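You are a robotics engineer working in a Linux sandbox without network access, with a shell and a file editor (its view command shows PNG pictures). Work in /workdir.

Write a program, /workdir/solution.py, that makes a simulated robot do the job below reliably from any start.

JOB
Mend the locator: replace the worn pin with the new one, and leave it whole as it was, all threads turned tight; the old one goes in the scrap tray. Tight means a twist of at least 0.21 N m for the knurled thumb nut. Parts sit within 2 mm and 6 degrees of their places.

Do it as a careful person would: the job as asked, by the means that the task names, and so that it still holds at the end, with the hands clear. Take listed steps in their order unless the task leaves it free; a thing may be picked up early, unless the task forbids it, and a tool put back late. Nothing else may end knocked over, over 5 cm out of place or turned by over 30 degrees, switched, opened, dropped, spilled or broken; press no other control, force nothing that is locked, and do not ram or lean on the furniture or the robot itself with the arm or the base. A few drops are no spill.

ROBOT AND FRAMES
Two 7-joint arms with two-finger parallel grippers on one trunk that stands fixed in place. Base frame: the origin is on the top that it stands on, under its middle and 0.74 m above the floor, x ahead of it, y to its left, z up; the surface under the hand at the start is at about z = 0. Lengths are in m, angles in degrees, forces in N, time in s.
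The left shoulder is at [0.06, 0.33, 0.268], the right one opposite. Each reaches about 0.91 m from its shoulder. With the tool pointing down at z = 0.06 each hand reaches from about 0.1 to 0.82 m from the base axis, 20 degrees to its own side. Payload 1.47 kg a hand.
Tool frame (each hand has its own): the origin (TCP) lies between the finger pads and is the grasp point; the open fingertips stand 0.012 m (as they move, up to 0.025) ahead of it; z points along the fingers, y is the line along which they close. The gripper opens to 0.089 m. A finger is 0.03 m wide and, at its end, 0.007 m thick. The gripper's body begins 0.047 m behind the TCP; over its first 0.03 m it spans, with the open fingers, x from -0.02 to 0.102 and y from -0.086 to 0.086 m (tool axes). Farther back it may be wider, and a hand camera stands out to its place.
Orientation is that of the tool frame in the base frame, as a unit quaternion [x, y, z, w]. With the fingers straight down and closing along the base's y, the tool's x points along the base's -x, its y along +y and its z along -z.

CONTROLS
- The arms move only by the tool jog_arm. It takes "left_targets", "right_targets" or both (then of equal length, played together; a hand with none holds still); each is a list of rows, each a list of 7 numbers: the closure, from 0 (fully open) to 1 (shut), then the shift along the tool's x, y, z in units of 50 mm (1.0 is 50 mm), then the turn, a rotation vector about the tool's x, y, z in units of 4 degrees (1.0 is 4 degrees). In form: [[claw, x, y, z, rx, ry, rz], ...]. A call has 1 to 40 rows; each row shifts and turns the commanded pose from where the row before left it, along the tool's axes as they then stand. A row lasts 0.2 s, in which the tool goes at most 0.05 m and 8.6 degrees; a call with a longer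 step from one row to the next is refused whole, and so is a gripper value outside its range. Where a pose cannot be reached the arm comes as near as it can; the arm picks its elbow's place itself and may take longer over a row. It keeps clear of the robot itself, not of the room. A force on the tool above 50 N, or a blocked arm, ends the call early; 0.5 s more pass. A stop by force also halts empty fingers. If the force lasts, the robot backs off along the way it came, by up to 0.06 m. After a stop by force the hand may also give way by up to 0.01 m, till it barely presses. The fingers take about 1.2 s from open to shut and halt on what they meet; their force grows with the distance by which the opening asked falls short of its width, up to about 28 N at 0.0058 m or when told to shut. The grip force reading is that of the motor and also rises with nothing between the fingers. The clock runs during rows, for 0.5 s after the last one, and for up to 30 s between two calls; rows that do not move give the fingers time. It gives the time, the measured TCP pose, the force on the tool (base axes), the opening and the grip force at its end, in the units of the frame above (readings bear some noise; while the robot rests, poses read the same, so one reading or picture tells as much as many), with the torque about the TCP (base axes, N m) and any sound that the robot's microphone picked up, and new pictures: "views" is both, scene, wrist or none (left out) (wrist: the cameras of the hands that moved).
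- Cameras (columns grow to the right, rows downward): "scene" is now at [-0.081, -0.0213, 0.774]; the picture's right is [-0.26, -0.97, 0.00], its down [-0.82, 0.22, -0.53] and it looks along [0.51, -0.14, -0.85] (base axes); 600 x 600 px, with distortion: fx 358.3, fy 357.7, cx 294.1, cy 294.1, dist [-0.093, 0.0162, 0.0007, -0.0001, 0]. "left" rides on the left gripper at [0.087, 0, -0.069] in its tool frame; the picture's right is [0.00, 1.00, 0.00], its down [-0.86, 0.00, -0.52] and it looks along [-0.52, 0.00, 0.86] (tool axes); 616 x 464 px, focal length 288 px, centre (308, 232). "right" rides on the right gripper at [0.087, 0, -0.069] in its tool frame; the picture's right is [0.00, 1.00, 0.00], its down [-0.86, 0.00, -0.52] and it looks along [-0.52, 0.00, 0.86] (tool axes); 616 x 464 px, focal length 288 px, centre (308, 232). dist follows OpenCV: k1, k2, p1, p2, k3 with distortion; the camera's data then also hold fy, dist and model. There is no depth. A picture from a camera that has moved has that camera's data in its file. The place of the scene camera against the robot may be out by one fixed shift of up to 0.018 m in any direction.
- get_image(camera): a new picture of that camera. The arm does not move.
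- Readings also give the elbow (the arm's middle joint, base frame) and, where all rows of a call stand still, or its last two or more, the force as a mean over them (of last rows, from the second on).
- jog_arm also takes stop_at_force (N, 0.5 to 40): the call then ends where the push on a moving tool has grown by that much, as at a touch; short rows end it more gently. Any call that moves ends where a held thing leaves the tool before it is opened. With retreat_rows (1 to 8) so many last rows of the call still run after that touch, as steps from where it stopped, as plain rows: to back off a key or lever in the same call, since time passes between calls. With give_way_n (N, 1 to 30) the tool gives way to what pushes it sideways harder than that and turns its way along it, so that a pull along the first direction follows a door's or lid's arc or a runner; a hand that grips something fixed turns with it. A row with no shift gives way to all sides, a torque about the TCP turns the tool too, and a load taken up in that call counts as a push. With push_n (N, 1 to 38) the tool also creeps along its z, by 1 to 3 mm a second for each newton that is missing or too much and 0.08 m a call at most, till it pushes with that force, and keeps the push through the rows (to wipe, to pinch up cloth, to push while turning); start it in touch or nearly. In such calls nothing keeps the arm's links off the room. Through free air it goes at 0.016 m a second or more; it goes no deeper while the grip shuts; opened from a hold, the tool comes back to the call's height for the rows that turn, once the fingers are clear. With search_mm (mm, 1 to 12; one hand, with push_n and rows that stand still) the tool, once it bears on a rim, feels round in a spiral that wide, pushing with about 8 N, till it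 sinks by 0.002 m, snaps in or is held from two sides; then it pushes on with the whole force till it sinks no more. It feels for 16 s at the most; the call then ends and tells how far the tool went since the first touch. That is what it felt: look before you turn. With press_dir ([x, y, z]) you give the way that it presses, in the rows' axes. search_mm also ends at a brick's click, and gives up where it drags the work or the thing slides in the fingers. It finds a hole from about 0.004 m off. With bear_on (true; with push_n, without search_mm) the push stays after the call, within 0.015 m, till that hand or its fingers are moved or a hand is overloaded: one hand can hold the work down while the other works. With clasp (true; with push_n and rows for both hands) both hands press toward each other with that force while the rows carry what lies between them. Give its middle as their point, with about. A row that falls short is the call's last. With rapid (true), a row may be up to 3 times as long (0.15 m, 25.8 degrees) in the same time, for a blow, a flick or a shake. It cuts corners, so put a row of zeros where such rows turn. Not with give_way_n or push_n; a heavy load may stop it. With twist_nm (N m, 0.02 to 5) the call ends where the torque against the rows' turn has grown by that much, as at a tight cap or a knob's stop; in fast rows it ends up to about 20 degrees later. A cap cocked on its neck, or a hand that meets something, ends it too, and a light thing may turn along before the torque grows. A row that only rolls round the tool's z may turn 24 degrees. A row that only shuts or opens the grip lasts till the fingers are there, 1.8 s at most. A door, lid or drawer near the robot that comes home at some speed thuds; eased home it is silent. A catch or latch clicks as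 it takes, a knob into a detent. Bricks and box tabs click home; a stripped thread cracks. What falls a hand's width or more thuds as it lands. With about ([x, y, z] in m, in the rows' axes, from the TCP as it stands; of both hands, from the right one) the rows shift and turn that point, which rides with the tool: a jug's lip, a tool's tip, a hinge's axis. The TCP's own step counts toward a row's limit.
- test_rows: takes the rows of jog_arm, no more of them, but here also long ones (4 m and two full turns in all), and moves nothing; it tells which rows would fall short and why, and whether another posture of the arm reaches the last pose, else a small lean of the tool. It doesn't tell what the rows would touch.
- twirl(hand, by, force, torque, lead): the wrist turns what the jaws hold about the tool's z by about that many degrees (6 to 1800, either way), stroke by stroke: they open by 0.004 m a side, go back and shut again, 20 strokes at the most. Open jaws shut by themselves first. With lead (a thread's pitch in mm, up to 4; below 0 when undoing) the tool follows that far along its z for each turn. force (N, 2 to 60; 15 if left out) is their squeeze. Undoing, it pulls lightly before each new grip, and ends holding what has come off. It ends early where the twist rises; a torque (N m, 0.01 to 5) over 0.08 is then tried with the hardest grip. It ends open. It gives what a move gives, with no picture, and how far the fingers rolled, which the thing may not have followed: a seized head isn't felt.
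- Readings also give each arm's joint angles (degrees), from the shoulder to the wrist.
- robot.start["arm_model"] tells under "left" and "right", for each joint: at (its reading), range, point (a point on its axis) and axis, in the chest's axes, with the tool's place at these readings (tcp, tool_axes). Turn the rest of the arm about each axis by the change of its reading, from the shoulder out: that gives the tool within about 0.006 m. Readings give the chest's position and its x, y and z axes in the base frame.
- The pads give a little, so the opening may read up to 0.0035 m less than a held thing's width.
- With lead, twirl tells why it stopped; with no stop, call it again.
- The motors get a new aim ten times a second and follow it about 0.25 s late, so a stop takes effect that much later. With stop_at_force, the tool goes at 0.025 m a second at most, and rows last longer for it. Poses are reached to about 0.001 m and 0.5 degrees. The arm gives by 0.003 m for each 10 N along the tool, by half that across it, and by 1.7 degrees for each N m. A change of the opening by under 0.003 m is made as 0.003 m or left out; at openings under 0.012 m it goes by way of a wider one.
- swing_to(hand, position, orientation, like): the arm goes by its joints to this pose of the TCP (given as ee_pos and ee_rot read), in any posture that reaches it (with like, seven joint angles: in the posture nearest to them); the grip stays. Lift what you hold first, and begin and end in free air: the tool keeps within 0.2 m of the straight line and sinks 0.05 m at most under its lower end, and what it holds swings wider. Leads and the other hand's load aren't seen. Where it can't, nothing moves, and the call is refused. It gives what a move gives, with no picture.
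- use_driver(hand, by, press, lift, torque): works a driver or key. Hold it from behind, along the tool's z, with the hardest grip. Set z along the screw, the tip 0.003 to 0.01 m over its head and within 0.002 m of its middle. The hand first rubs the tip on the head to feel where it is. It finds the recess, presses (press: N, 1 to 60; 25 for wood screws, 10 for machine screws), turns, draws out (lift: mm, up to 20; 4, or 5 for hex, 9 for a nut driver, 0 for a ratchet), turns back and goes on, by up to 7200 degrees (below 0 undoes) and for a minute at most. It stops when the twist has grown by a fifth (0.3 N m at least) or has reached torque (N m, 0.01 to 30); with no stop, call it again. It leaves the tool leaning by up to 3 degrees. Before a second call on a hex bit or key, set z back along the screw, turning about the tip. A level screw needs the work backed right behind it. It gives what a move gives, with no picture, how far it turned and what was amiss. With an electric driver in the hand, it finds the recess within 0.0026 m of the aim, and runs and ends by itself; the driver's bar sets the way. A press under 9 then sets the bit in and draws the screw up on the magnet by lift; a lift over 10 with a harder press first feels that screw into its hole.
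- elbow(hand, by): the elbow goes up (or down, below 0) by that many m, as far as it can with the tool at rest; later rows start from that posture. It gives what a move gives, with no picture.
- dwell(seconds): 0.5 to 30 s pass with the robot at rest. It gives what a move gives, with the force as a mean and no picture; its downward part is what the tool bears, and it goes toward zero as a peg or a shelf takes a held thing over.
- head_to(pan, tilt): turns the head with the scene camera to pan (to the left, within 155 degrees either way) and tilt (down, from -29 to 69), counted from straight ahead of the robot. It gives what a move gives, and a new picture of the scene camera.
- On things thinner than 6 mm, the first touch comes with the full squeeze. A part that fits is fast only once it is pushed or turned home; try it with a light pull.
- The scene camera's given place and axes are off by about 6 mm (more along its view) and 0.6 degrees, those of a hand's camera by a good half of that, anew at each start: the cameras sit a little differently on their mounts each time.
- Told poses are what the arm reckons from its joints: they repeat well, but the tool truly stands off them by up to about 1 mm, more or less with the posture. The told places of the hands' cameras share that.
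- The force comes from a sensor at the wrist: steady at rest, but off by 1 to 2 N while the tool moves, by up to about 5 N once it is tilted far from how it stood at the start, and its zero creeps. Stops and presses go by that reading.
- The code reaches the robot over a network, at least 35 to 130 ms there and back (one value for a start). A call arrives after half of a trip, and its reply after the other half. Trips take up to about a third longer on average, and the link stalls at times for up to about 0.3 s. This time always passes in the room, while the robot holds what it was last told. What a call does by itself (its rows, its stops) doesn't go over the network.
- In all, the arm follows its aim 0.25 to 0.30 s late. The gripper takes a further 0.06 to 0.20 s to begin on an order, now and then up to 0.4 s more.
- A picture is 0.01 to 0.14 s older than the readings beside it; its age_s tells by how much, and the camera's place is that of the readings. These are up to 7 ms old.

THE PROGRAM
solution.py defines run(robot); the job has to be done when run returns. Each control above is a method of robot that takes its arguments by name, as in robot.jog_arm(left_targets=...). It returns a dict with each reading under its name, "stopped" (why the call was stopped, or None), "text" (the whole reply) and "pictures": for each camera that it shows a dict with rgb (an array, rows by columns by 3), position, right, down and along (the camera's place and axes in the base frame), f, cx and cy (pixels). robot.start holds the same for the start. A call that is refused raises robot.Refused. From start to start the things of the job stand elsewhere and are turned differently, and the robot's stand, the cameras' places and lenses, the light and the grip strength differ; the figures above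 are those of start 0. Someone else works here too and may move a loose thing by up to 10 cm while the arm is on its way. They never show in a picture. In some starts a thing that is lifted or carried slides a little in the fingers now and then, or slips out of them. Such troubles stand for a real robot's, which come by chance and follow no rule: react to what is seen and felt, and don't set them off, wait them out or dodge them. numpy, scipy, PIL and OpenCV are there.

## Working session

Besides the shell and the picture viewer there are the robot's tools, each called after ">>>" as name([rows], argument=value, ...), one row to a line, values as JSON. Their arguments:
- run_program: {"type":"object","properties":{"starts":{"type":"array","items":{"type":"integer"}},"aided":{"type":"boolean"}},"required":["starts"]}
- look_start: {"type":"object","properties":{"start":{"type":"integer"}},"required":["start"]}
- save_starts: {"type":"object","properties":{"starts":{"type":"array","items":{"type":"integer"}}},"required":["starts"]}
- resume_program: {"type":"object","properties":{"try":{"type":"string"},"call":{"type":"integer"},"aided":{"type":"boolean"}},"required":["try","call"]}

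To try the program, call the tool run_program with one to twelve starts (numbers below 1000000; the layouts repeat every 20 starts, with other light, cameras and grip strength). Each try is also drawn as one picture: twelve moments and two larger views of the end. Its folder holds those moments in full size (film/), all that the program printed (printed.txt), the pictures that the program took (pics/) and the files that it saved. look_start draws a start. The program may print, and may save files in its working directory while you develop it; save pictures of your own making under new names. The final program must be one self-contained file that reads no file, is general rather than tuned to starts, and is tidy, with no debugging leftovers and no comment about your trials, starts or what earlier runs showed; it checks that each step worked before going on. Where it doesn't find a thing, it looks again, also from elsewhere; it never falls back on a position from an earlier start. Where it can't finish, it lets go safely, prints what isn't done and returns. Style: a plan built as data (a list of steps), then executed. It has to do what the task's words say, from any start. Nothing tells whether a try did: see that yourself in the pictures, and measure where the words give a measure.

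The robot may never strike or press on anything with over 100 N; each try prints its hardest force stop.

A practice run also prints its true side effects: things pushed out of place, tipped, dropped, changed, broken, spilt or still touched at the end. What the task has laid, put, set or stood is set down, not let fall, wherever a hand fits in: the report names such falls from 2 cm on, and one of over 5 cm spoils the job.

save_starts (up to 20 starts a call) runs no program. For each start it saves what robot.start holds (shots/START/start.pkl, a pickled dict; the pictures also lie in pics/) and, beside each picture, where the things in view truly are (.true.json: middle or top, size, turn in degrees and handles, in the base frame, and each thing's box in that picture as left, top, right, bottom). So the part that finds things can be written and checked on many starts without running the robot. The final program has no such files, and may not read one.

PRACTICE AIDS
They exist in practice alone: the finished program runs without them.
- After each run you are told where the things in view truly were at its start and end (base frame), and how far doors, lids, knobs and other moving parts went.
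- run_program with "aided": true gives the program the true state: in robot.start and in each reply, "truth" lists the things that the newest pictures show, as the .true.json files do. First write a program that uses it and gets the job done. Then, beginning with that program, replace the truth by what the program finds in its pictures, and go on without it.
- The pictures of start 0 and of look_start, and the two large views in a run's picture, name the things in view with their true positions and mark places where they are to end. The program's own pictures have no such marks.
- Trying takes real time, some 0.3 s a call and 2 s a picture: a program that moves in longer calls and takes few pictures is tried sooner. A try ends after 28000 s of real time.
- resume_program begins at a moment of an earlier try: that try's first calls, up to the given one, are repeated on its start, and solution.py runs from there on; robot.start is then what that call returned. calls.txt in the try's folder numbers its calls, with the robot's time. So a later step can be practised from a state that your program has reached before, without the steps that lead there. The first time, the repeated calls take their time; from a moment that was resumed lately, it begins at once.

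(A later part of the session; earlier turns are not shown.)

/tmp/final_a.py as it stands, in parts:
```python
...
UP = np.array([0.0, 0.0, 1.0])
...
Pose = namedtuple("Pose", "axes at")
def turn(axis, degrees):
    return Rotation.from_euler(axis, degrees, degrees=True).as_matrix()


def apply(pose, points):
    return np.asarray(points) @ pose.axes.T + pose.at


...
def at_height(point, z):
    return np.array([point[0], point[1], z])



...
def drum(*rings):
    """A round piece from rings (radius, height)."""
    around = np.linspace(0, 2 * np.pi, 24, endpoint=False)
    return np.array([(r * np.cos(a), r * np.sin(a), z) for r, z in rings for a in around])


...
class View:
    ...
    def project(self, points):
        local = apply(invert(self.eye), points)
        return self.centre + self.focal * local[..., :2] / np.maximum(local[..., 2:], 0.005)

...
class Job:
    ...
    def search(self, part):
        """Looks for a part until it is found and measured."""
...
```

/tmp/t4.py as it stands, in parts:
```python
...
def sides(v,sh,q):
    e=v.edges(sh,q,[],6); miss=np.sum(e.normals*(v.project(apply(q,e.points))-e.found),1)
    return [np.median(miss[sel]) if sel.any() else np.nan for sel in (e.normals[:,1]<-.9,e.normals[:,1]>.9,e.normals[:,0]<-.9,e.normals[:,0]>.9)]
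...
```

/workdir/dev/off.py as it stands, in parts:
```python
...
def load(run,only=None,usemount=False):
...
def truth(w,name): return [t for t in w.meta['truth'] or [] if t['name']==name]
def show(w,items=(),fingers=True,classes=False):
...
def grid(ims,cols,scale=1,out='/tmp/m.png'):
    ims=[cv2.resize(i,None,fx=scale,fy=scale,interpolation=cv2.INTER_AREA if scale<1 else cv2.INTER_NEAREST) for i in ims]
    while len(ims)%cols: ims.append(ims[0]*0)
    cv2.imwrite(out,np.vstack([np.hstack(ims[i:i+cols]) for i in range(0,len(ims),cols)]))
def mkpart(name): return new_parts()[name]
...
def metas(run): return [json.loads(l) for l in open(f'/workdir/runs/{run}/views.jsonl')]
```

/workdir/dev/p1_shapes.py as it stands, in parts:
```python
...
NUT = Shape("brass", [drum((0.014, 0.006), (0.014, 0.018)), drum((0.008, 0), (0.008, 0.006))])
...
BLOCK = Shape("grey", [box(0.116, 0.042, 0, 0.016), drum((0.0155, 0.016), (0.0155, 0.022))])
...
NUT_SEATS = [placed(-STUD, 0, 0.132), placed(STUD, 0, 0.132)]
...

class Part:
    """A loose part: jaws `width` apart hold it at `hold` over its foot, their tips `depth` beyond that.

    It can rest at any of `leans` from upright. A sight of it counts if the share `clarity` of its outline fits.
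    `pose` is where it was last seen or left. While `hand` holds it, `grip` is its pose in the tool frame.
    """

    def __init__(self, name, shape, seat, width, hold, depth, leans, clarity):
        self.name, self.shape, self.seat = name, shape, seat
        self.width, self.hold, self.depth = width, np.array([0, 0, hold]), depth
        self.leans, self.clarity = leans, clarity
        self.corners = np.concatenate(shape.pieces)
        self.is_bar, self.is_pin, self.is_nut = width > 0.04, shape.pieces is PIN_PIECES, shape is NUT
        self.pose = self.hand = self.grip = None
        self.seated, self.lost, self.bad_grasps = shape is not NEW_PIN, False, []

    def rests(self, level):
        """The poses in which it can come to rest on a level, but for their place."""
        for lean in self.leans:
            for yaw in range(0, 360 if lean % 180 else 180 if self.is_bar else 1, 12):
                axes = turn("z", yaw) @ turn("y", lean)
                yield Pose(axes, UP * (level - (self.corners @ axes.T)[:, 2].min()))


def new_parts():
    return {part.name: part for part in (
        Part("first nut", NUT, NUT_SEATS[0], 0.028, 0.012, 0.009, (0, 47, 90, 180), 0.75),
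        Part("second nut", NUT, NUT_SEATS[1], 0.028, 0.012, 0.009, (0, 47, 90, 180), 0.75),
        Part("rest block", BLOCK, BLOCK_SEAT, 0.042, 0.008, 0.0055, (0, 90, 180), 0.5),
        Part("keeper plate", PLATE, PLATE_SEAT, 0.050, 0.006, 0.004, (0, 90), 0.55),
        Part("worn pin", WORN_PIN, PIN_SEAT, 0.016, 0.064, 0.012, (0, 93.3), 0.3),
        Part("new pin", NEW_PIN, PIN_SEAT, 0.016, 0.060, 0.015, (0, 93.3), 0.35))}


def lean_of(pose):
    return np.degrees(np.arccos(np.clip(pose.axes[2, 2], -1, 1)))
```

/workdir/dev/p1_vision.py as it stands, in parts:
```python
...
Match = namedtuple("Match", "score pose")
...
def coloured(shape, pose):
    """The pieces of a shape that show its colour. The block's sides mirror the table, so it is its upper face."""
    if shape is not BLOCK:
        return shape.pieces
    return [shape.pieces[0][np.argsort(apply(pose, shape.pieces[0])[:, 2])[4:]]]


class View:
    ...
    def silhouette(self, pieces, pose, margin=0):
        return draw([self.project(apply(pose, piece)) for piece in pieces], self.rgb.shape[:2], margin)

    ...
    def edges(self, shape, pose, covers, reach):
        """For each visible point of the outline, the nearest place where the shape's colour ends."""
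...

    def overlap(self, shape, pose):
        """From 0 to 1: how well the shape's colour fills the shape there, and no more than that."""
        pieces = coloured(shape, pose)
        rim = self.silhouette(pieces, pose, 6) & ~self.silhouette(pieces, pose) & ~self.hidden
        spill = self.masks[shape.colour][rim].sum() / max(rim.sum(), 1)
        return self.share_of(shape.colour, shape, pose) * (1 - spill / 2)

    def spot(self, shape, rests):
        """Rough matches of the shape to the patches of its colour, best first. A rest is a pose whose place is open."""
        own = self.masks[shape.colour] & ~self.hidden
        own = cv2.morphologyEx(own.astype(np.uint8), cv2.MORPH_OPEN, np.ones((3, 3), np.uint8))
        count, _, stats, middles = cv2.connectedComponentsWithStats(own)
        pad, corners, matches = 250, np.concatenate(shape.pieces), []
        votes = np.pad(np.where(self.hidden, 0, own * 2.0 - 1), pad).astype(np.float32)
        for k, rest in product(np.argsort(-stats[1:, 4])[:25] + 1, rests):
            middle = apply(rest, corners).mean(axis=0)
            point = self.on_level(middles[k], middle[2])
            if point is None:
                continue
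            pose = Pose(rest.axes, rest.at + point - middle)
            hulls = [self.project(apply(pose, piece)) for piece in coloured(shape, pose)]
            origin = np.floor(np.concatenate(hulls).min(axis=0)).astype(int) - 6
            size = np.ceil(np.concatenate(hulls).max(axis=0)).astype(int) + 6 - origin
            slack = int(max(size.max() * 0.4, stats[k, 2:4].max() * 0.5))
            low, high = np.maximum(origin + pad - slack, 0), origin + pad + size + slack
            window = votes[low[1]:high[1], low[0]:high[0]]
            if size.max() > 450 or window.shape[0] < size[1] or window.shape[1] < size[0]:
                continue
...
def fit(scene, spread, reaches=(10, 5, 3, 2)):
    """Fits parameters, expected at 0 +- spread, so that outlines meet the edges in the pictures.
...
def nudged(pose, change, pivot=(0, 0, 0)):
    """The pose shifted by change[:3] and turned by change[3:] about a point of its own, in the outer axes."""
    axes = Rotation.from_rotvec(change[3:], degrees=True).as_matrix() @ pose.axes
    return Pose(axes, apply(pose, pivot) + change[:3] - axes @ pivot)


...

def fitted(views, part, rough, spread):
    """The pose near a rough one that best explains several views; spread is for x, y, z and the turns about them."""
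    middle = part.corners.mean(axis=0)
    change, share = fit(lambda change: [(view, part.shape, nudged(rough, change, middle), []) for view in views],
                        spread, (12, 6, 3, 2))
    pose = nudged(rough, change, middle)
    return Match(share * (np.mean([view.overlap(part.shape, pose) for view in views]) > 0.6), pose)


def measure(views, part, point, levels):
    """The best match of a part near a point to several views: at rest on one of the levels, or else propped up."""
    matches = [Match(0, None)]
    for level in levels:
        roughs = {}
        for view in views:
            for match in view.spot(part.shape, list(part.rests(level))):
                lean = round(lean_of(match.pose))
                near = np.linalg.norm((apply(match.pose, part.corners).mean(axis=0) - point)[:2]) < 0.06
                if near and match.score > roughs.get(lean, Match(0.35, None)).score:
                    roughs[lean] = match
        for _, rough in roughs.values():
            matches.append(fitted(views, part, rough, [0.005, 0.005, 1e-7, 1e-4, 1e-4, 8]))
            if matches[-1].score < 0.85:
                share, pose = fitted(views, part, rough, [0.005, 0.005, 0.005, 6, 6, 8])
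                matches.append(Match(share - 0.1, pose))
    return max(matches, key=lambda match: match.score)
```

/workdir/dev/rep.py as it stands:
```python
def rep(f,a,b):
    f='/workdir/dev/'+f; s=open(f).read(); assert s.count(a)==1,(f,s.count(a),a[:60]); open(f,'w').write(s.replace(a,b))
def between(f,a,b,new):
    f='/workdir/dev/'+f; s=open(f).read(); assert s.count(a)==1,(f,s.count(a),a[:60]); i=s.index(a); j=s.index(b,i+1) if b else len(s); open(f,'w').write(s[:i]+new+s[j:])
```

```bash
cd /workdir; echo 141; grep -E "DROPPED|MEASURE|TROUBLE|VIEW.*examine" runs/024_start141/moves.txt | awk '/DROPPED rest/,0' | cut -c1-170 | head -24; echo 137; grep -E "DROPPED|MEASURE|TROUBLE|CONFIRM|HELD|VIEW.*examine" runs/024_start137/moves.txt | awk '/DROPPED rest/,0' | cut -c1-170 | head -50
```

```text
141
[678] DROPPED rest block (370 -77 183) travel<hover_over_seat<put_on
[678] TROUBLE (induced) drop of rest block
[688] VIEW 73 examine<search<put_on
[692] VIEW 74 examine<search<put_on
[697] VIEW 75 examine<search<put_on
[697] MEASURE rest block (438.1 -561.0 58.0) (0) None
[702] VIEW 76 examine<search<put_on
[707] VIEW 77 examine<search<put_on
[711] VIEW 78 examine<search<put_on
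[711] MEASURE rest block (333.0 -135.7 58.0) (0) 0.30 (380.7 -129.1 22.0) yaw-93.5 up(0.00 0.00 -1.00) ERR(0.7 8.9 -20.0) yaw0.5 ttilt19
[722] VIEW 80 examine<search<put_on
[726] VIEW 81 examine<search<put_on
[734] VIEW 82 examine<search<put_on
[734] MEASURE rest block (417.8 -146.8 58.0) (0 4 35) 0.30 (373.1 -137.3 22.0) yaw-101.3 up(0.00 -0.00 -1.00) ERR(-6.9 0.7 -20.0) yaw-7.3 ttilt19
[744] VIEW 83 examine<search<put_on
[748] VIEW 84 examine<search<put_on
[753] VIEW 85 examine<search<put_on
[753] MEASURE rest block (403.4 18.4 58.0) (0 14) None
[767] VIEW 87 examine<search<put_on
[771] VIEW 88 examine<search<put_on
[779] VIEW 89 examine<search<put_on
[779] MEASURE rest block (416.7 -31.1 58.0) (0) None
[786] VIEW 90 examine<search<put_on
[790] VIEW 91 examine<search<put_on
137
[384] DROPPED rest block (253 -398 249) travel<set_down<take_off
[384] TROUBLE (induced) drop of rest block
[390] VIEW 30 examine<search<take_off
[395] VIEW 31 examine<search<take_off
[400] VIEW 32 examine<search<take_off
[400] MEASURE rest block (257.4 -325.2 58.0) (0) 0.45 (284.0 -297.9 29.3) yaw-86.1 up(-0.12 -0.01 -0.99) ERR(2.7 0.1 -0.6) yaw-0.1 ttilt130
[404] VIEW 33 examine<search<take_off
[408] VIEW 34 examine<search<take_off
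[412] VIEW 35 examine<search<take_off
[412] MEASURE rest block (282.2 -299.5 17.4) (0 4 35) 0.28 (283.5 -293.7 0.0) yaw93.9 up(-0.00 0.00 1.00) ERR(3.5 4.3 -8.0) yaw-0.1 ttilt130
[427] VIEW 37 examine<search<take_off
[432] VIEW 38 examine<search<take_off
[436] VIEW 39 examine<search<take_off
[436] MEASURE rest block (281.3 -292.0 4.6) (0 4 35) 0.30 (283.3 -294.8 0.0) yaw93.9 up(-0.00 0.00 1.00) ERR(3.3 3.2 -8.0) yaw-0.1 ttilt130
[449] VIEW 41 examine<search<take_off
[454] VIEW 42 examine<search<take_off
[461] VIEW 43 examine<search<take_off
[461] MEASURE rest block (349.2 -340.6 58.0) (0) None
[472] VIEW 45 examine<search<take_off
[476] VIEW 46 examine<search<take_off
[484] VIEW 47 examine<search<take_off
[484] MEASURE rest block (354.2 -57.3 58.0) (0 14) None
[494] VIEW 49 examine<search<take_off
[499] VIEW 50 examine<search<take_off
[503] VIEW 51 examine<search<take_off
[503] MEASURE rest block (436.4 -150.3 58.0) (0 40 60) None
[512] VIEW 52 examine<search<take_off
[517] VIEW 53 examine<search<take_off
[521] VIEW 54 examine<search<take_off
[521] MEASURE rest block (443.8 -105.2 58.0) (0 40 60 80) None
[538] VIEW 56 examine<search<take_off
[542] VIEW 57 examine<search<take_off
[547] VIEW 58 examine<search<take_off
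[547] MEASURE rest block (514.2 -262.7 58.0) (0 120 140) None
[557] VIEW 59 examine<search<take_off
[561] VIEW 60 examine<search<take_off
[565] VIEW 61 examine<search<take_off
[565] MEASURE rest block (446.0 -274.1 58.0) (0) None
[580] VIEW 63 examine<search<take_off
[585] VIEW 64 examine<search<take_off
[592] VIEW 65 examine<search<take_off
[592] MEASURE rest block (359.3 78.8 58.0) (0 14) None
[598] VIEW 66 examine<search<take_off
[603] VIEW 67 examine<search<take_off
[607] VIEW 68 examine<search<take_off
[607] MEASURE rest block (314.0 38.5 58.0) (0 14 30 116 142) None
[626] VIEW 70 examine<search<take_off
[630] VIEW 71 examine<search<take_off
[635] VIEW 72 examine<search<take_off
[635] MEASURE rest block (350.8 -268.8 58.0) (0 4 35) None
```

```bash
cd /workdir; cat > /tmp/a.py <<'E'
exec(open('/workdir/dev/off.py').read())
ims=[]
for run,ns in (('024_start137',[30,31,32]),('024_start141',[76,77,78])):
    V=load(run,ns,True)
    ims+=[show(V[n]) for n in ns]
    if run[-1]=='1': ims+=[show(V[n],classes=True) for n in ns]
    print(truth(V[ns[0]],'rest block'), [t['name'] for t in V[ns[0]].meta['truth']])
grid(ims,3,0.7)
E
python /tmp/a.py
```

```text
[] ['new pin', 'blue keeper plate', 'black rest block', 'knurled thumb nut', 'knurled thumb nut', 'worn pin', 'loc scrap', 'scrap tray']
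[] ['new pin', 'blue keeper plate', 'black rest block', 'knurled thumb nut', 'knurled thumb nut', 'worn pin', 'loc scrap', 'scrap tray', 'leaflet']
```

View /tmp/m.png

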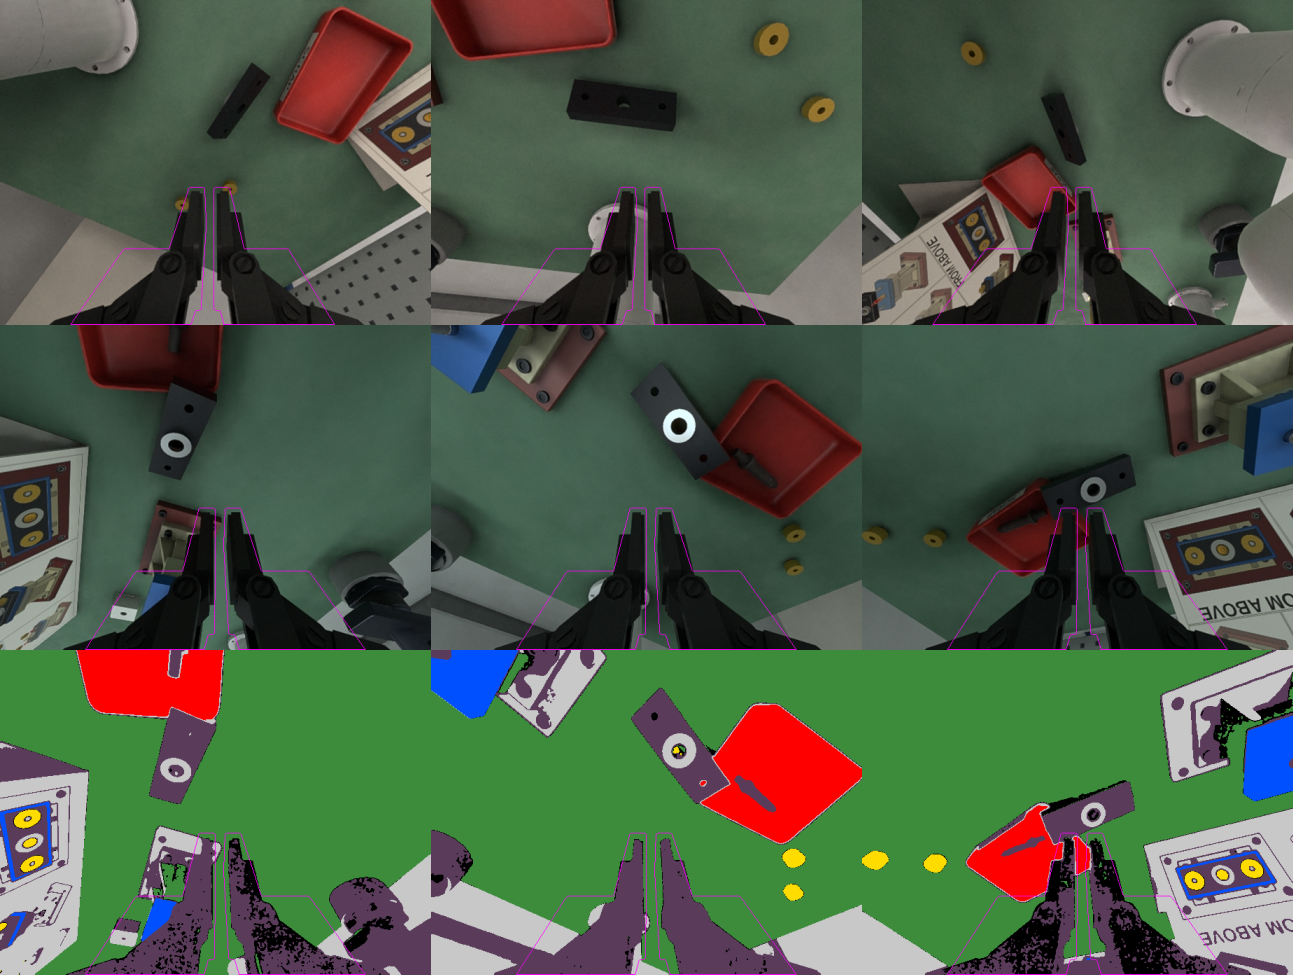

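```bash
cd /workdir; grep -E "DROPPED|MEASURE|TROUBLE|CANNOT|VIEW.*examine" runs/024_start140/moves.txt | awk '/DROPPED rest/,0' | cut -c1-170 | head -10; echo; grep -E "DROPPED|MEASURE|TROUBLE|CANNOT|VIEW.*examine" runs/024_start136/moves.txt | grep -B6 -A6 "no hand" | cut -c1-170 | head -16; ls runs/024_start140/chart*; grep -E "DROPPED|MEASURE|TROUBLE|CONFIRM" runs/024_start138/moves.txt | awk '/DROPPED second/,0' | cut -c1-170 | head -24
```

```text
[352] DROPPED rest block (319 -196 174) travel<set_down<take_off
[352] TROUBLE (induced) drop of rest block
[359] VIEW 29 examine<search<take_off
[363] VIEW 30 examine<search<take_off
[368] VIEW 31 examine<search<take_off
[368] MEASURE rest block (378.1 -54.7 58.0) (0) None
[372] VIEW 32 examine<search<take_off
[376] VIEW 33 examine<search<take_off
[380] VIEW 34 examine<search<take_off
[380] MEASURE rest block (408.4 -111.6 58.0) (0) None

[545] VIEW 48 examine<search<take_off
[545] MEASURE rest block (407.7 -108.8 58.0) (0) None
[550] VIEW 49 examine<search<take_off
[554] VIEW 50 examine<search<take_off
[559] VIEW 51 examine<search<take_off
[559] MEASURE rest block (528.4 -234.9 17.4) (0) 0.72 (526.7 -233.8 -3.2) yaw98.0 up(0.02 0.01 1.00) ERR(-0.0 0.3 -3.2) yaw0.0 ttilt0
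[685] TROUBLE no hand can get at the rest block
[694] VIEW 69 examine<search<put_on
[698] VIEW 70 examine<search<put_on
[703] VIEW 71 examine<search<put_on
[703] MEASURE rest block (398.9 -476.3 58.0) (0 18) None
[706] VIEW 72 examine<search<put_on
[710] VIEW 73 examine<search<put_on
runs/024_start140/chart00.png
runs/024_start140/chart01.png
runs/024_start140/chart02.png
runs/024_start140/chart03.png
runs/024_start140/chart04.png
runs/024_start140/chart05.png
runs/024_start140/chart06.png
runs/024_start140/chart07.png
runs/024_start140/chart08.png
[760] DROPPED second nut (337 76 212) travel<start_nut<screw_on
[760] TROUBLE (induced) drop of second nut
[772] MEASURE second nut (336.7 76.0 104.0) (0 30 116 132 138 142) 0.24 (339.5 20.7 146.0) yaw59.1 up(-0.39 -0.92 -0.08) ERR(0.9 4.5 4.2) yaw67.1 ttilt0
[798] MEASURE second nut (532.4 -84.4 11.3) (0) 0.83 (534.8 -86.4 -0.0) yaw0.0 up(0.00 0.00 1.00) ERR(-1.2 -1.4 -3.0) yaw83.0 ttilt47
[805] CONFIRM second nut True ov0.89 sh0.79 d(1.0 0.4 0.0) (535.8 -86.1 -0.0) yaw0.0 up(0.00 0.00 1.00) ERR(-0.2 -1.1 -3.0) yaw83.0 ttilt47
[856] CONFIRM second nut False ov0.92 sh0.74 d(0.0 0.0 0.0) (428.1 -212.5 0.0) yaw-88.1 up(0.00 0.00 1.00) ERR(-0.9 1.5 -3.0) yaw88.9 ttilt47
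[856] TROUBLE the second nut did not sit properly in the fingers
[871] MEASURE second nut (427.4 -212.6 10.5) (0) 0.64 (427.2 -211.9 0.0) yaw1.2 up(0.00 -0.00 1.00) ERR(-1.8 2.1 -3.0) yaw-1.8 ttilt47
[889] MEASURE second nut (217.2 238.1 14.0) (0) None
[914] MEASURE second nut (250.3 158.9 11.3) (0) None
[934] MEASURE second nut (239.8 92.6 14.0) (0) None
[950] MEASURE second nut (390.7 88.9 14.0) (0 14 30) None
[983] MEASURE second nut (243.2 -79.7 14.0) (0 4 35) None
[996] MEASURE second nut (246.9 -148.0 14.0) (0 4 35) None
[1015] MEASURE second nut (240.6 54.6 14.0) (0) None
[1030] MEASURE second nut (391.9 61.6 14.0) (0 14 30) None
[1056] MEASURE second nut (385.0 -85.9 14.0) (0 35) None
[1056] TROUBLE the second nut was not found
[1079] MEASURE second nut (427.0 -208.5 11.3) (0) 0.62 (427.1 -212.0 0.0) yaw-0.3 up(0.00 -0.00 1.00) ERR(-1.9 2.0 -3.0) yaw-3.3 ttilt47
[1098] MEASURE second nut (215.4 239.5 14.0) (0) None
[1124] MEASURE second nut (250.2 149.3 11.3) (0) None
[1144] MEASURE second nut (237.0 87.2 14.0) (0) None
[1160] MEASURE second nut (388.8 88.1 14.0) (0 14 30) None
[1192] MEASURE second nut (245.3 -84.5 14.0) (0 4 35) None
```

```bash
cd /workdir; cat > dev/cases.py <<'E'
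# collects examine cases
import re,glob,json,numpy as np
def cases():
    out=[]
    for d in sorted(glob.glob('/workdir/runs/0[2-9]*_start*')):
        try: L=open(d+'/moves.txt').read().splitlines(); M={m['n']:m for m in map(json.loads,open(d+'/views.jsonl'))}
        except Exception: continue
        vs=[]
        for l in L:
            m=re.search(r'VIEW (\d+) examine',l)
            if m: vs.append(int(m[1])); continue
            if 'TROUBLE' in l: vs=[]
            m=re.search(r'MEASURE (\w+ \w+) \(([^)]*)\) \(([^)]*)\) (\S+)',l)
            if m and vs:
                pt=np.array(m[2].split(),float)/1000; key={'worn pin':'worn','new pin':'new pin'}.get(m[1],m[1].split()[1])
                ts=[t for n in vs for t in M[n]['truth'] or [] if key in t['name']]
                t=min(ts,key=lambda t:np.linalg.norm((np.array(t['centre'])-pt)[:2]),default=None)
                if t and np.linalg.norm((np.array(t['centre'])-pt)[:2])>0.06: t=None
                out.append(dict(run=d.split('/')[-1],name=m[1],views=vs,point=pt,levels=[x/1000 for x in map(float,m[3].split())],truth=t,old=m[4])); vs=[]
    return out
def distinct(C):
    seen=set(); out=[]
    for c in C:
        t=c['truth']; k=(c['run'],c['name'],t and tuple(np.round(t['centre'],2)),None if t else tuple(np.round(c['point'][:2]/.1)))
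        if k not in seen: seen.add(k); out.append(c)
    return out
if __name__=='__main__':
    C=distinct(cases()); print(len(C))
    for c in C:
        t=c['truth']
        if t: print(c['run'],c['name'],c['views'],np.round(np.array(t['centre'])*1000),t.get('tilt'),c['old'])
E
python dev/cases.py; nproc
```

```text
90
024_start135 rest block [32, 33, 34] [287.  -1. 153.] 9 0.43
024_start135 rest block [36, 37, 38] [285.   0. 127.] 0 0.68
024_start135 worn pin [46, 47, 48] [285.   0. 124.] 0 0.63
024_start136 rest block [28, 29, 30] [335.  50. 127.] 0 0.84
024_start136 rest block [49, 50, 51] [ 527. -234.   11.] 0 0.72
024_start136 rest block [97, 98, 99] [ 539. -369.   11.] 180 0.81
024_start137 rest block [30, 31, 32] [ 280. -298.   19.] 130 0.45
024_start138 rest block [29, 30, 31] [ 439. -356.   11.] 0 0.93
024_start138 keeper plate [47, 48, 49] [ 340. -433.    6.] 0 0.91
024_start138 keeper plate [53, 54, 55] [ 337. -132.   41.] 0 0.75
024_start138 second nut [76, 77, 78] [536. -85.  12.] 47 0.83
024_start138 second nut [87, 88, 89] [ 429. -214.   12.] 47 0.64
024_start140 rest block [54, 55, 56] [457. -59.  11.] 0 0.75
024_start140 keeper plate [59, 60, 61] [ 354. -330.   41.] 0 0.83
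024_start140 keeper plate [73, 74, 75] [ 345. -327.   41.] 0 0.86
024_start141 worn pin [51, 52, 53] [ 412. -254.   14.] 93 0.35
024_start141 keeper plate [63, 64, 65] [ 310. -104.    6.] 0 0.85
024_start141 rest block [76, 77, 78] [ 380. -138.   31.] 19 0.30
024_start145 second nut [61, 62, 63] [ 360. -165.    9.] 0 0.94
2
```

```bash
cd /workdir; cat > /tmp/e.py <<'E'
exec(open('/workdir/dev/rep.py').read())
between('p1_shapes.py','    def rests(self, level):','def new_parts','''    def rests(self, level, slants):
        """Poses, but for their place, in which it touches a level. A slant is a lean and a turn about its length."""
        for lean, bank in slants:
            for yaw in range(0, 360 if lean % 180 or bank else 180 if self.is_bar else 1, 12):
                axes = turn("z", yaw) @ turn("y", lean) @ turn("x", bank)
                yield Pose(axes, UP * (level - (self.corners @ axes.T)[:, 2].min()))


''')
rep('p1_shapes.py','''        self.pose = self.hand = self.grip = None
''','''        self.flat = [(lean, 0) for lean in leans if lean != 90 or not self.is_bar]
        self.propped = BAR_PROPS if self.is_bar else PIN_PROPS if self.is_pin else []
        self.pose = self.hand = self.grip = None
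''')
rep('p1_shapes.py','''

class Part:''','''
BAR_PROPS = [(lean, 0) for lean in (20, 40, 90, 140, 160)] + [(0, bank) for bank in (25, 55, 90, 132, 155)]
PIN_PROPS = [(lean, 0) for lean in (25, 50, 72, 112, 135)]


class Part:''')
rep('p1_shapes.py','(0, 47, 90, 180), 0.75),\n        Part("second nut", NUT, NUT_SEATS[1], 0.028, 0.012, 0.009, (0, 47,','(0, 47, 90, 180), 0.75),\n        Part("second nut", NUT, NUT_SEATS[1], 0.028, 0.012, 0.009, (0, 47,')
rep('p1_vision.py','''    """The pieces of a shape that show its colour. The block's sides mirror the table, so it is its upper face."""
    if shape is not BLOCK:''','''    """The pieces of a shape that show its colour. A block lying flat mirrors the table in its sides."""
    if shape is not BLOCK or is_banked(pose):''')
rep('p1_shapes.py','''def lean_of(pose):''','''def is_banked(pose):
    """Whether a bar is turned well up toward one of its long edges."""
    return abs(pose.axes[2, 1]) > 0.6


def lean_of(pose):''')
rep('p1_vision.py','''    def spot(self, shape, rests):''','''    def spot(self, shape, rests, near=None):''')
rep('p1_vision.py','''            if point is None:
                continue
            pose = Pose(rest.axes, rest.at + point - middle)''','''            if point is None or near is not None and np.linalg.norm((point - near)[:2]) > 0.1:
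                continue
            pose = Pose(rest.axes, rest.at + point - middle)''')
between('p1_vision.py','def measure(',None,'''def measure(views, part, point, levels):
    """The best match of a part near a point to several views: at rest on one of the levels, or else propped up."""
    best = Match(0, None)
    for slants in (part.flat, part.propped):
        rests = [rest for level in levels for rest in part.rests(level, slants)]
        roughs = sorted((match for view in views for match in view.spot(part.shape, rests, point)[:40]
                         if match.score > 0.3), key=lambda match: -overlap_in(views, part, match.pose))
        for _, rough in roughs[:5]:
            for spread, doubt in (([0.005, 0.005, 1e-7, 1e-4, 1e-4, 8], 0), ([0.005, 0.005, 0.005, 8, 8, 8], 0.1)):
                share, pose = fitted(views, part, rough, spread)
                best = max(best, Match(share - doubt, pose), key=lambda match: match.score)
                if best.score > 0.85:
                    return best
    return best
''')
rep('p1_vision.py','''    return Match(share * (np.mean([view.overlap(part.shape, pose) for view in views]) > 0.6), pose)
''','''    return Match(share * (overlap_in(views, part, pose) > 0.6), pose)
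''')
rep('p1_vision.py','''def fitted(''','''def overlap_in(views, part, pose):
    return np.mean([view.overlap(part.shape, pose) for view in views])


def fitted(''')
E
python /tmp/e.py; cat > dev/tm.py <<'E'
exec(open('/workdir/dev/off.py').read()); sys.path.insert(0,'/workdir/dev'); import cases as _c
C=_c.distinct(_c.cases()); pos=sys.argv[1]=='pos'
C=[c for c in C if bool(c['truth'])==pos and (len(sys.argv)<3 or sys.argv[2] in c['run']+c['name'])]
if not pos: C=C[::3]
for c in C:
    V=load(c['run'],c['views'],True); vs=[V[n] for n in c['views']]; part=mkpart(c['name']); t0=time.time(); t=c['truth']
    r=measure(vs,part,c['point'],c['levels'])
    s='%s %s %s old %s new %.2f %.0fs'%(c['run'][-3:],c['name'],c['views'][0],c['old'],r.score,time.time()-t0)
    if r.pose and t: s+=' err%s lean %.0f/%s bank%.0f'%(np.round((apply(r.pose,[0,0,part.corners[:,2].max()/2])-t['centre'])*1000,1),lean_of(r.pose),t.get('tilt'),np.degrees(np.arcsin(r.pose.axes[2,1])))
    if pos or r.score>0.2: print(s,flush=True)
E
python dev/tm.py pos
```

```text
135 rest block 32 old 0.43 new 0.43 25s err[ -2.8   1.8 -26. ] lean 0/9 bank-0
135 rest block 36 old 0.68 new 0.68 25s err[-0.7  0.7 -0. ] lean 0/0 bank-0
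135 worn pin 46 old 0.63 new 0.64 16s err[-0.6  0.5 -0. ] lean 0/0 bank0
136 rest block 28 old 0.84 new 0.84 23s err[-0.2 -0.1 -0. ] lean 0/0 bank-0
136 rest block 49 old 0.72 new 0.72 4s err[-0.  -0.  -3.2] lean 1/0 bank1
136 rest block 97 old 0.81 new 0.81 4s err[-0.1  0.1 -0. ] lean 180/180 bank-0
137 rest block 30 old 0.45 new 0.78 4s err[ 0.4 -0.1 -0. ] lean 132/130 bank48
138 rest block 29 old 0.93 new 0.93 0s err[ 0.9  0.6 -0. ] lean 0/0 bank0
138 keeper plate 47 old 0.91 new 0.91 0s err[ 0.4 -0.6  0. ] lean 0/0 bank-0
138 keeper plate 53 old 0.75 new 0.75 9s err[0.3 0.7 0. ] lean 0/0 bank0
138 second nut 76 old 0.83 new 0.86 1s err[ 0.   0.7 -3.8] lean 47/47 bank-1
138 second nut 87 old 0.64 new 0.89 1s err[ 0.2  1.  -1.4] lean 46/47 bank2
140 rest block 54 old 0.75 new 0.76 13s err[-1.1  0.3 -2.4] lean 1/0 bank1
140 keeper plate 59 old 0.83 new 0.83 7s err[-0.2 -0.2 -0. ] lean 0/0 bank-0
140 keeper plate 73 old 0.86 new 0.86 1s err[-0.7  0.3 -0. ] lean 0/0 bank-0
141 worn pin 51 old 0.35 new 0.48 5s err[-0.6 -0.7 -0.2] lean 93/93 bank-0
141 keeper plate 63 old 0.85 new 0.85 0s err[-0.4  0.5  0. ] lean 0/0 bank-0
141 rest block 76 old 0.30 new 0.33 4s err[  0.1  -0.2 -20. ] lean 180/19 bank0
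145 second nut 61 old 0.94 new 0.95 1s err[ 0.4  0.4 -0. ] lean 0/0 bank0
```

```bash
cd /workdir; cat > /tmp/a.py <<'E'
exec(open('/workdir/dev/off.py').read())
ims=[]
def crop(w,im,p,h=70):
    q=np.round(w.project(p)).astype(int); im=np.pad(im,((h,h),(h,h),(0,0))); return cv2.resize(im[q[1]:q[1]+2*h,q[0]:q[0]+2*h],(300,300),interpolation=cv2.INTER_NEAREST)
for run,ns,name,pt,h in (('024_start141',[76,77,78],'rest block',[.333,-.1357,.058],110),('024_start138',[76,77,78],'second nut',[.532,-.084,.011],30)):
    V=load(run,ns,True); vs=[V[n] for n in ns]; part=mkpart(name); pt=np.array(pt)
    rests=list(part.rests(0,part.propped or part.flat))
    roughs=sorted((m for v in vs for m in v.spot(part.shape,rests,pt)[:40] if m.score>.3),key=lambda m:-overlap_in(vs,part,m.pose))
    for sc,ro in roughs[:5]:
        r=fitted(vs,part,ro,[0.005, 0.005, 0.005, 8, 8, 8]); r0=fitted(vs,part,ro,[0.005, 0.005, 1e-7,1e-4,1e-4, 8])
        print('%.2f ov%.2f'%(sc,overlap_in(vs,part,ro)),ro.at*1000,ro.axes[:,2],'->%.2f'%r0.score,'%.2f'%r.score,r.pose.at*1000,r.pose.axes[:,2],'%.2f'%overlap_in(vs,part,r.pose))
    r=fitted(vs,part,roughs[0].pose,[0.005, 0.005, 0.005, 8, 8, 8])
    ims+=[crop(v,show(v,[(part.shape,r.pose)],False),r.pose.at,h) for v in vs]
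grid(ims,3)
E
python /tmp/a.py
```

```text
0.47 ov0.65 [ 370.25 -136.97   19.84] [-0.04  0.34  0.94] ->0.00 0.00 [ 378.96 -140.73   19.41] [-0.17  0.27  0.95] 0.35
0.46 ov0.65 [ 369.19 -131.24   34.87] [ 0.04 -0.34 -0.94] ->0.15 0.00 [ 376.96 -132.81   36.51] [-0.   -0.5  -0.86] 0.54
0.59 ov0.63 [ 368.34 -131.76   34.87] [ 0.04 -0.34 -0.94] ->0.16 0.00 [ 377.51 -136.26   35.28] [ 0.09 -0.26 -0.96] 0.37
0.62 ov0.61 [ 382.37 -133.7    19.84] [0.04 0.34 0.94] ->0.21 0.00 [ 380.85 -142.29   21.37] [-0.06  0.54  0.84] 0.48
0.63 ov0.61 [ 382.37 -133.09   34.87] [-0.04 -0.34 -0.94] ->0.00 0.00 [ 379.62 -132.65   38.22] [ 0.08 -0.49 -0.87] 0.46
0.94 ov0.90 [535.   -85.71  18.  ] [ 0.  0. -1.] ->0.74 0.84 [535.75 -85.75  20.95] [-0.06 -0.04 -1.  ] 0.90
0.80 ov0.89 [534.78 -85.61  18.  ] [ 0.  0. -1.] ->0.74 0.84 [535.67 -85.7   20.94] [-0.06 -0.04 -1.  ] 0.90
0.91 ov0.88 [535.8  -86.72  18.  ] [ 0.  0. -1.] ->0.74 0.86 [535.82 -85.83  20.99] [-0.07 -0.03 -1.  ] 0.90
0.89 ov0.88 [538.91 -78.26   6.15] [-0.37 -0.63  0.68] ->0.82 0.96 [538.96 -78.35   2.13] [-0.33 -0.66  0.68] 0.93
0.89 ov0.87 [541.15 -79.34   6.15] [-0.49 -0.54  0.68] ->0.77 0.95 [539.61 -78.76   2.17] [-0.38 -0.63  0.68] 0.93
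```

View /tmp/m.png

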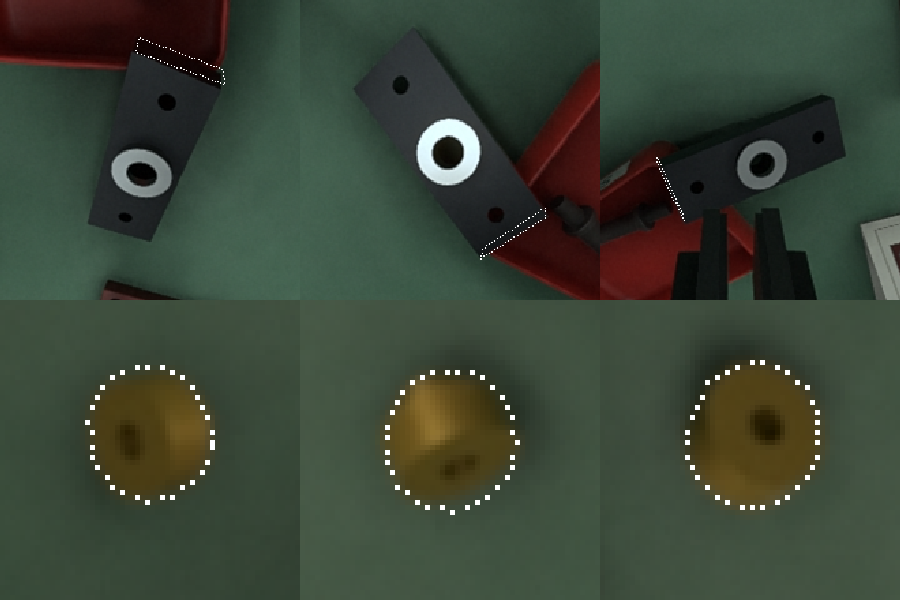

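```bash
cd /workdir; cat > /tmp/e.py <<'E'
exec(open('/workdir/dev/rep.py').read())
rep('p1_vision.py','''    return [shape.pieces[0][np.argsort(apply(pose, shape.pieces[0])[:, 2])[4:]]]
''','''    corners, upward = shape.pieces[0], np.abs(pose.axes[2]).argmax()
    return [corners[np.argsort(corners[:, upward] * pose.axes[2, upward])[4:]]]
''')
between('p1_vision.py','def fitted(',None,'''def fitted(views, part, rough, levels, free):
    """The pose near a rough one that best explains several views; it only slides on its level unless it is free."""
    middle = part.corners.mean(axis=0)
    change, share = fit(lambda change: [(view, part.shape, nudged(rough, change, middle), []) for view in views],
                        [0.005, 0.005, 0.005, 8, 8, 8] if free else [0.005, 0.005, 1e-7, 1e-4, 1e-4, 8], (12, 6, 3, 2))
    pose = nudged(rough, change, middle)
    score = (share - 0.1 * free) * (overlap_in(views, part, pose) > 0.6)
    for rest in (laid(part, pose, level) for level in levels):
        if np.abs(apply(rest, part.corners) - apply(pose, part.corners)).max() < 0.006:
            return Match(score, rest)
    return Match(score, pose)


def measure(views, part, point, levels):
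    """The best match of a part near a point to several views: at rest on one of the levels, or else propped up."""
    best = Match(0, None)
    for slants in (part.flat, part.propped):
        rests = [rest for level in levels for rest in part.rests(level, slants)]
        roughs = [pose for view in views for score, pose in view.spot(part.shape, rests, point)[:40] if score > 0.3]
        roughs.sort(key=lambda rough: -overlap_in(views, part, rough))
        for rough, free in product(roughs[:5], (False, True)):
            best = max(best, fitted(views, part, rough, levels, free), key=lambda match: match.score)
            if best.score > 0.85:
                return best
    return best
''')
E
python /tmp/e.py; python dev/tm.py pos; python dev/tm.py neg
```

```text
135 rest block 32 old 0.43 new 0.42 25s err[ -2.8   1.7 -26. ] lean 0/9 bank-0
135 rest block 36 old 0.68 new 0.68 22s err[-0.7  0.7  0. ] lean 0/0 bank-0
135 worn pin 46 old 0.63 new 0.64 18s err[-0.6  0.5  0. ] lean 0/0 bank0
136 rest block 28 old 0.84 new 0.84 24s err[-0.2 -0.1  0. ] lean 0/0 bank-0
136 rest block 49 old 0.72 new 0.72 5s err[-0.1  0.2  0. ] lean 0/0 bank-0
136 rest block 97 old 0.81 new 0.82 5s err[-0.1  0.1  0. ] lean 180/180 bank-0
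137 rest block 30 old 0.45 new 0.78 4s err[ 0.4 -0.1 -0. ] lean 132/130 bank48
138 rest block 29 old 0.93 new 0.92 0s err[0.9 0.6 0. ] lean 0/0 bank-0
138 keeper plate 47 old 0.91 new 0.91 0s err[ 0.4 -0.6  0. ] lean 0/0 bank-0
138 keeper plate 53 old 0.75 new 0.75 10s err[0.3 0.7 0. ] lean 0/0 bank0
138 second nut 76 old 0.83 new 0.86 1s err[0.  0.7 0.3] lean 47/47 bank-1
138 second nut 87 old 0.64 new 0.89 1s err[0.2 1.  0.3] lean 47/47 bank2
140 rest block 54 old 0.75 new 0.76 19s err[-1.3  0.2  0. ] lean 0/0 bank0
140 keeper plate 59 old 0.83 new 0.83 8s err[-0.2 -0.2  0. ] lean 0/0 bank0
140 keeper plate 73 old 0.86 new 0.86 1s err[-0.7  0.3  0. ] lean 0/0 bank0
141 worn pin 51 old 0.35 new 0.48 5s err[-0.6 -0.7 -4.2] lean 93/93 bank-0
141 keeper plate 63 old 0.85 new 0.85 0s err[-0.4  0.5  0. ] lean 0/0 bank0
141 rest block 76 old 0.30 new 0.84 5s err[ 0.5 -1.3 -6.9] lean 161/19 bank6
145 second nut 61 old 0.94 new 0.95 1s err[0.4 0.4 0. ] lean 0/0 bank0
135 rest block 29 old None new 0.35 16s
137 worn pin 191 old None new 0.69 20s
139 second nut 25 old None new 0.83 2s
140 rest block 36 old None new 0.28 19s
140 rest block 50 old None new 0.81 15s
141 rest block 113 old None new 0.83 6s
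141 rest block 175 old None new 0.37 12s
141 rest block 252 old None new 0.74 20s
```

```bash
cd /workdir; cat > /tmp/e.py <<'E'
exec(open('/workdir/dev/rep.py').read())
between('p1_vision.py','    score = (share - 0.1 * free)','def measure(','''    if overlap_in(views, part, pose) < 0.6 or part.shape is BLOCK and is_wrong_way_up(views, pose):
        return Match(0, None)
    rest = laid(part, pose, min(levels, key=lambda level: abs(level - apply(pose, part.corners)[:, 2].min())))
    at_rest = np.abs(apply(rest, part.corners) - apply(pose, part.corners)).max() < 0.006
    return Match(share - 0.1 * free, rest if at_rest else pose)


''')
rep('p1_vision.py','def fitted(','''def is_wrong_way_up(views, pose):
    """Whether the views belie this pose of the block: its bright boss shows only if it is on top."""
    if is_banked(pose) or abs(pose.axes[2, 2]) < 0.5:
        return False
    boss = drum((0.0155, 0.022 if pose.axes[2, 2] > 0 else 0))
    contrasts = [view.brightness([boss], pose) / view.brightness(coloured(BLOCK, pose), pose) for view in views]
    return (max(contrasts) > 1.6) != (pose.axes[2, 2] > 0)


def fitted(''')
rep('p1_vision.py','    def overlap(self','''    def brightness(self, pieces, pose):
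        return np.median(np.r_[1, self.rgb[self.silhouette(pieces, pose) & ~self.hidden, 1] + 1])

    def overlap(self''')
E
python /tmp/e.py; cat > /tmp/a.py <<'E'
exec(open('/workdir/dev/off.py').read())
for d in sorted(glob.glob('/workdir/runs/02[14]_*')):
    run=d.split('/')[-1]; ms=[m for m in metas(run) if not m['held'] and m['who'].startswith(('approach','set_down','examine'))]
    sel=[]
    for m in ms:
        t=[t for t in m['truth'] or [] if 'block' in t['name']]
        if t and np.linalg.norm((np.array(t[0]['centre'])-m['at'])[:2])<.05 and t[0]['centre'][2]<.02 and t[0].get('tilt',0) in (0,180): sel.append((m['n'],t[0]))
    sel=sel[:4]+sel[-2:]; V=load(run,[n for n,_ in sel],True); o=[]
    for n,t in sel:
        v=V[n]; up=t.get('tilt',0)==0; c=np.array(t['centre']); r=[]
        for u in (True,False):
            pose=Pose(turn('z',t['yaw'])@turn('y',0 if u else 180),at_height(c,0 if u else .022))
            boss = drum((0.0155, 0.022 if u else 0)); r.append(v.brightness([boss],pose)/v.brightness(coloured(BLOCK,pose),pose))
        o.append('%s%.1f/%.1f'%('' if up else 'DOWN',*r))
    print(run,*o)
E
python /tmp/a.py
```

```text
021_start122 3.6/3.6 3.9/3.8 3.6/3.6 3.9/3.8
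021_start123 2.8/2.8 2.7/2.7 2.8/2.8 2.7/2.7
021_start124 3.9/3.9 3.9/3.9 3.9/3.9 3.9/3.9
021_start126 4.2/4.0 3.8/3.6 4.2/4.0 3.8/3.6
021_start127 4.1/4.1 3.6/3.5 4.1/4.1 3.6/3.5
021_start128 4.1/4.0 4.1/4.1 4.1/4.0 4.1/4.1
021_start129 4.3/4.3 4.2/4.0 4.3/4.3 4.2/4.0
021_start130 4.2/4.2 4.2/4.2 4.2/4.2 4.2/4.2
021_start131 3.5/3.4 3.5/3.5 3.5/3.4 3.5/3.5
021_start132 4.0/4.0 4.0/3.9 4.0/4.0 4.0/3.9
021_start133 4.6/4.4 4.2/4.2 4.6/4.4 4.2/4.2
021_start134 3.7/3.7 3.7/3.7 3.7/3.7 3.7/3.7
024_start135 3.9/3.8 3.9/3.9 3.9/3.8 3.9/3.9
024_start136 2.7/2.7 3.1/3.1 3.3/3.3 3.1/3.0 3.9/3.8 3.7/3.5
024_start137
024_start138 3.7/3.7 1.8/1.7 3.3/3.2 3.9/3.7 3.3/3.2 3.9/3.7
024_start139
024_start140 2.9/2.8 3.9/3.8 3.7/3.6 2.9/2.9 3.7/3.6 3.8/3.6
024_start141 4.2/4.0 3.2/3.2 2.3/1.8 3.9/3.9 3.9/3.9 4.0/4.0
024_start145 3.7/3.6 4.1/3.9 3.7/3.6 4.1/3.9
```

```bash
cd /workdir; cat > /tmp/a.py <<'E'
import re,glob,numpy as np,pickle
for d in sorted(glob.glob('/workdir/runs/02[14]_*')):
    o=[]
    for h in 'rl':
        q=np.array([m.split() for m in re.findall(r' %s \(.*q\(([^)]*)\)'%h,open(d+'/moves.txt').read())],float)
        o.append(' '.join('%d..%d'%(a,b) for a,b in zip(q.min(0)[:3],q.max(0)[:3])))
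    pk=re.findall(r'park\S* (r|l) \(.*q\(([^)]*)\)',open(d+'/moves.txt').read())
    print(d[-12:],o,pk[0],pk[-1])
s=pickle.load(open(glob.glob('/workdir/shots/*/start.pkl')[0],'rb'))
print({k:v for k,v in s['arm_model']['right'].items() if k in('range','at')})
for f in glob.glob('/workdir/shots/*/start.pkl')[:6]:
    s=pickle.load(open(f,'rb')); print(s['right_joint angles'],s['left_joint angles'])
E
python /tmp/a.py
```

```text
021_start122 ['-112..72 -50..49 -22..94', '-24..39 -50..4 -26..46'] ('l', '2 -45 -22 129 -15 94 -81') ('r', '-24 -41 -7 130 -4 92 -94')
021_start123 ['-70..104 -58..29 -93..118', '-24..41 -63..4 -28..46'] ('l', '14 -50 -28 129 -21 96 -73') ('r', '32 -58 -34 127 -29 103 -61')
021_start124 ['-13..58 -52..38 -94..48', '17..54 -60..4 -35..32'] ('l', '24 -54 -32 128 -26 100 -66') ('r', '-4 -44 -18 130 -13 93 -84')
021_start126 ['-9..91 -65..44 -87..65', '-13..59 -59..4 -34..40'] ('l', '32 -58 -34 127 -29 103 -61') ('r', '15 -50 -28 129 -21 97 -73')
021_start127 ['-81..83 -57..27 -123..112', '-13..52 -66..5 -36..32'] ('l', '-7 -44 -17 130 -12 92 -85') ('r', '31 -57 -34 127 -29 103 -62')
021_start128 ['-15..66 -57..25 -93..55', '-8..55 -63..5 -36..34'] ('l', '-2 -44 -19 130 -14 93 -83') ('r', '15 -49 -28 128 -21 97 -73')
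021_start129 ['-12..69 -50..30 -24..50', '-6..64 -58..4 -63..37'] ('l', '10 -48 -26 129 -19 96 -75') ('r', '6 -47 -24 129 -17 94 -78')
021_start130 ['-26..67 -51..26 -28..50', '20..88 -68..4 -67..21'] ('l', '28 -56 -33 128 -28 102 -64') ('r', '7 -47 -24 129 -18 95 -77')
021_start131 ['-28..77 -50..45 -24..52', '-22..41 -51..4 -28..44'] ('l', '16 -50 -28 128 -22 97 -72') ('r', '6 -46 -24 129 -17 95 -78')
021_start132 ['-8..74 -62..34 -93..56', '-7..52 -54..5 -32..53'] ('l', '-1 -45 -20 129 -14 93 -82') ('r', '18 -51 -30 128 -23 98 -71')
021_start133 ['-17..60 -51..22 -39..45', '20..100 -72..4 -80..20'] ('l', '29 -56 -34 128 -28 102 -63') ('r', '2 -45 -22 129 -15 94 -81')
021_start134 ['-3..54 -51..38 -27..51', '10..50 -57..4 -34..35'] ('l', '16 -50 -28 128 -22 98 -72') ('r', '4 -46 -23 129 -16 94 -80')
024_start135 ['-47..170 -78..66 -162..103', '9..50 -57..4 -34..36'] ('l', '15 -50 -28 128 -21 97 -73') ('r', '116 44 -162 129 12 93 -116')
024_start136 ['-37..76 -52..53 -91..56', '7..66 -60..4 -42..32'] ('l', '15 -50 -28 129 -21 97 -73') ('r', '3 -46 -22 129 -16 94 -80')
024_start137 ['-147..71 -76..101 -69..159', '-153..91 -72..100 -83..155'] ('l', '2 -46 -22 129 -16 94 -80') ('r', '-83 96 157 118 -47 149 -9')
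024_start138 ['-104..47 -54..47 -25..152', '15..175 -98..63 -175..24'] ('l', '26 -54 -32 128 -26 101 -66') ('r', '-3 -44 -19 130 -13 93 -83')
024_start139 ['-151..59 -55..85 -21..153', '-22..160 -112..15 -96..45'] ('l', '10 -48 -26 129 -19 96 -76') ('l', '76 -86 -32 122 -46 132 -26')
024_start140 ['-27..61 -60..28 -74..44', '-7..52 -66..5 -36..27'] ('l', '-1 -45 -20 129 -14 93 -82') ('r', '33 -60 -34 128 -30 105 -60')
024_start141 ['-25..164 -102..24 -151..67', '-6..176 -102..35 -105..28'] ('l', '16 -50 -28 128 -22 98 -72') ('l', '8 -48 -25 129 -18 96 -76')
024_start145 ['-66..54 -49..34 -20..117', '-1..64 -59..4 -61..33'] ('l', '18 -51 -30 128 -23 98 -70') ('r', '-11 -43 -15 130 -10 92 -88')
{'at': [50.45, -2.32, 4.86, 89.01, 0.17, 93.29, -124.66], 'range': [[-175.0, 175.0], [-116.0, 118.0], [-175.0, 175.0], [-3.0, 181.0], [-175.0, 175.0], [-95.0, 178.0], [-175.0, 175.0]]}
[50.5, -2.3, 4.9, 89.0, 0.2, 93.3, -124.7] [62.2, -54.8, -30.8, 123.4, -26.3, 105.7, -144.1]
[63.7, -37.3, -24.8, 121.0, -14.9, 93.6, -137.7] [36.6, -4.0, 5.5, 92.2, 0.4, 91.7, -138.0]
[27.1, -15.4, 19.0, 108.8, 5.1, 85.8, -135.0] [57.3, -48.8, -31.0, 125.2, -23.1, 98.6, -147.9]
[55.8, -20.7, -17.7, 114.2, -6.2, 85.6, -140.2] [58.4, -22.7, -19.8, 108.2, -7.5, 93.3, -140.5]
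[23.1, 7.1, 15.6, 83.4, -1.9, 89.8, -141.3] [62.9, -41.3, -24.1, 121.0, -15.8, 97.5, -137.8]
[27.5, 9.5, 13.9, 89.4, -2.3, 81.4, -138.4] [-48.5, -37.8, 22.2, 129.9, 13.5, 86.0, 148.3]
```

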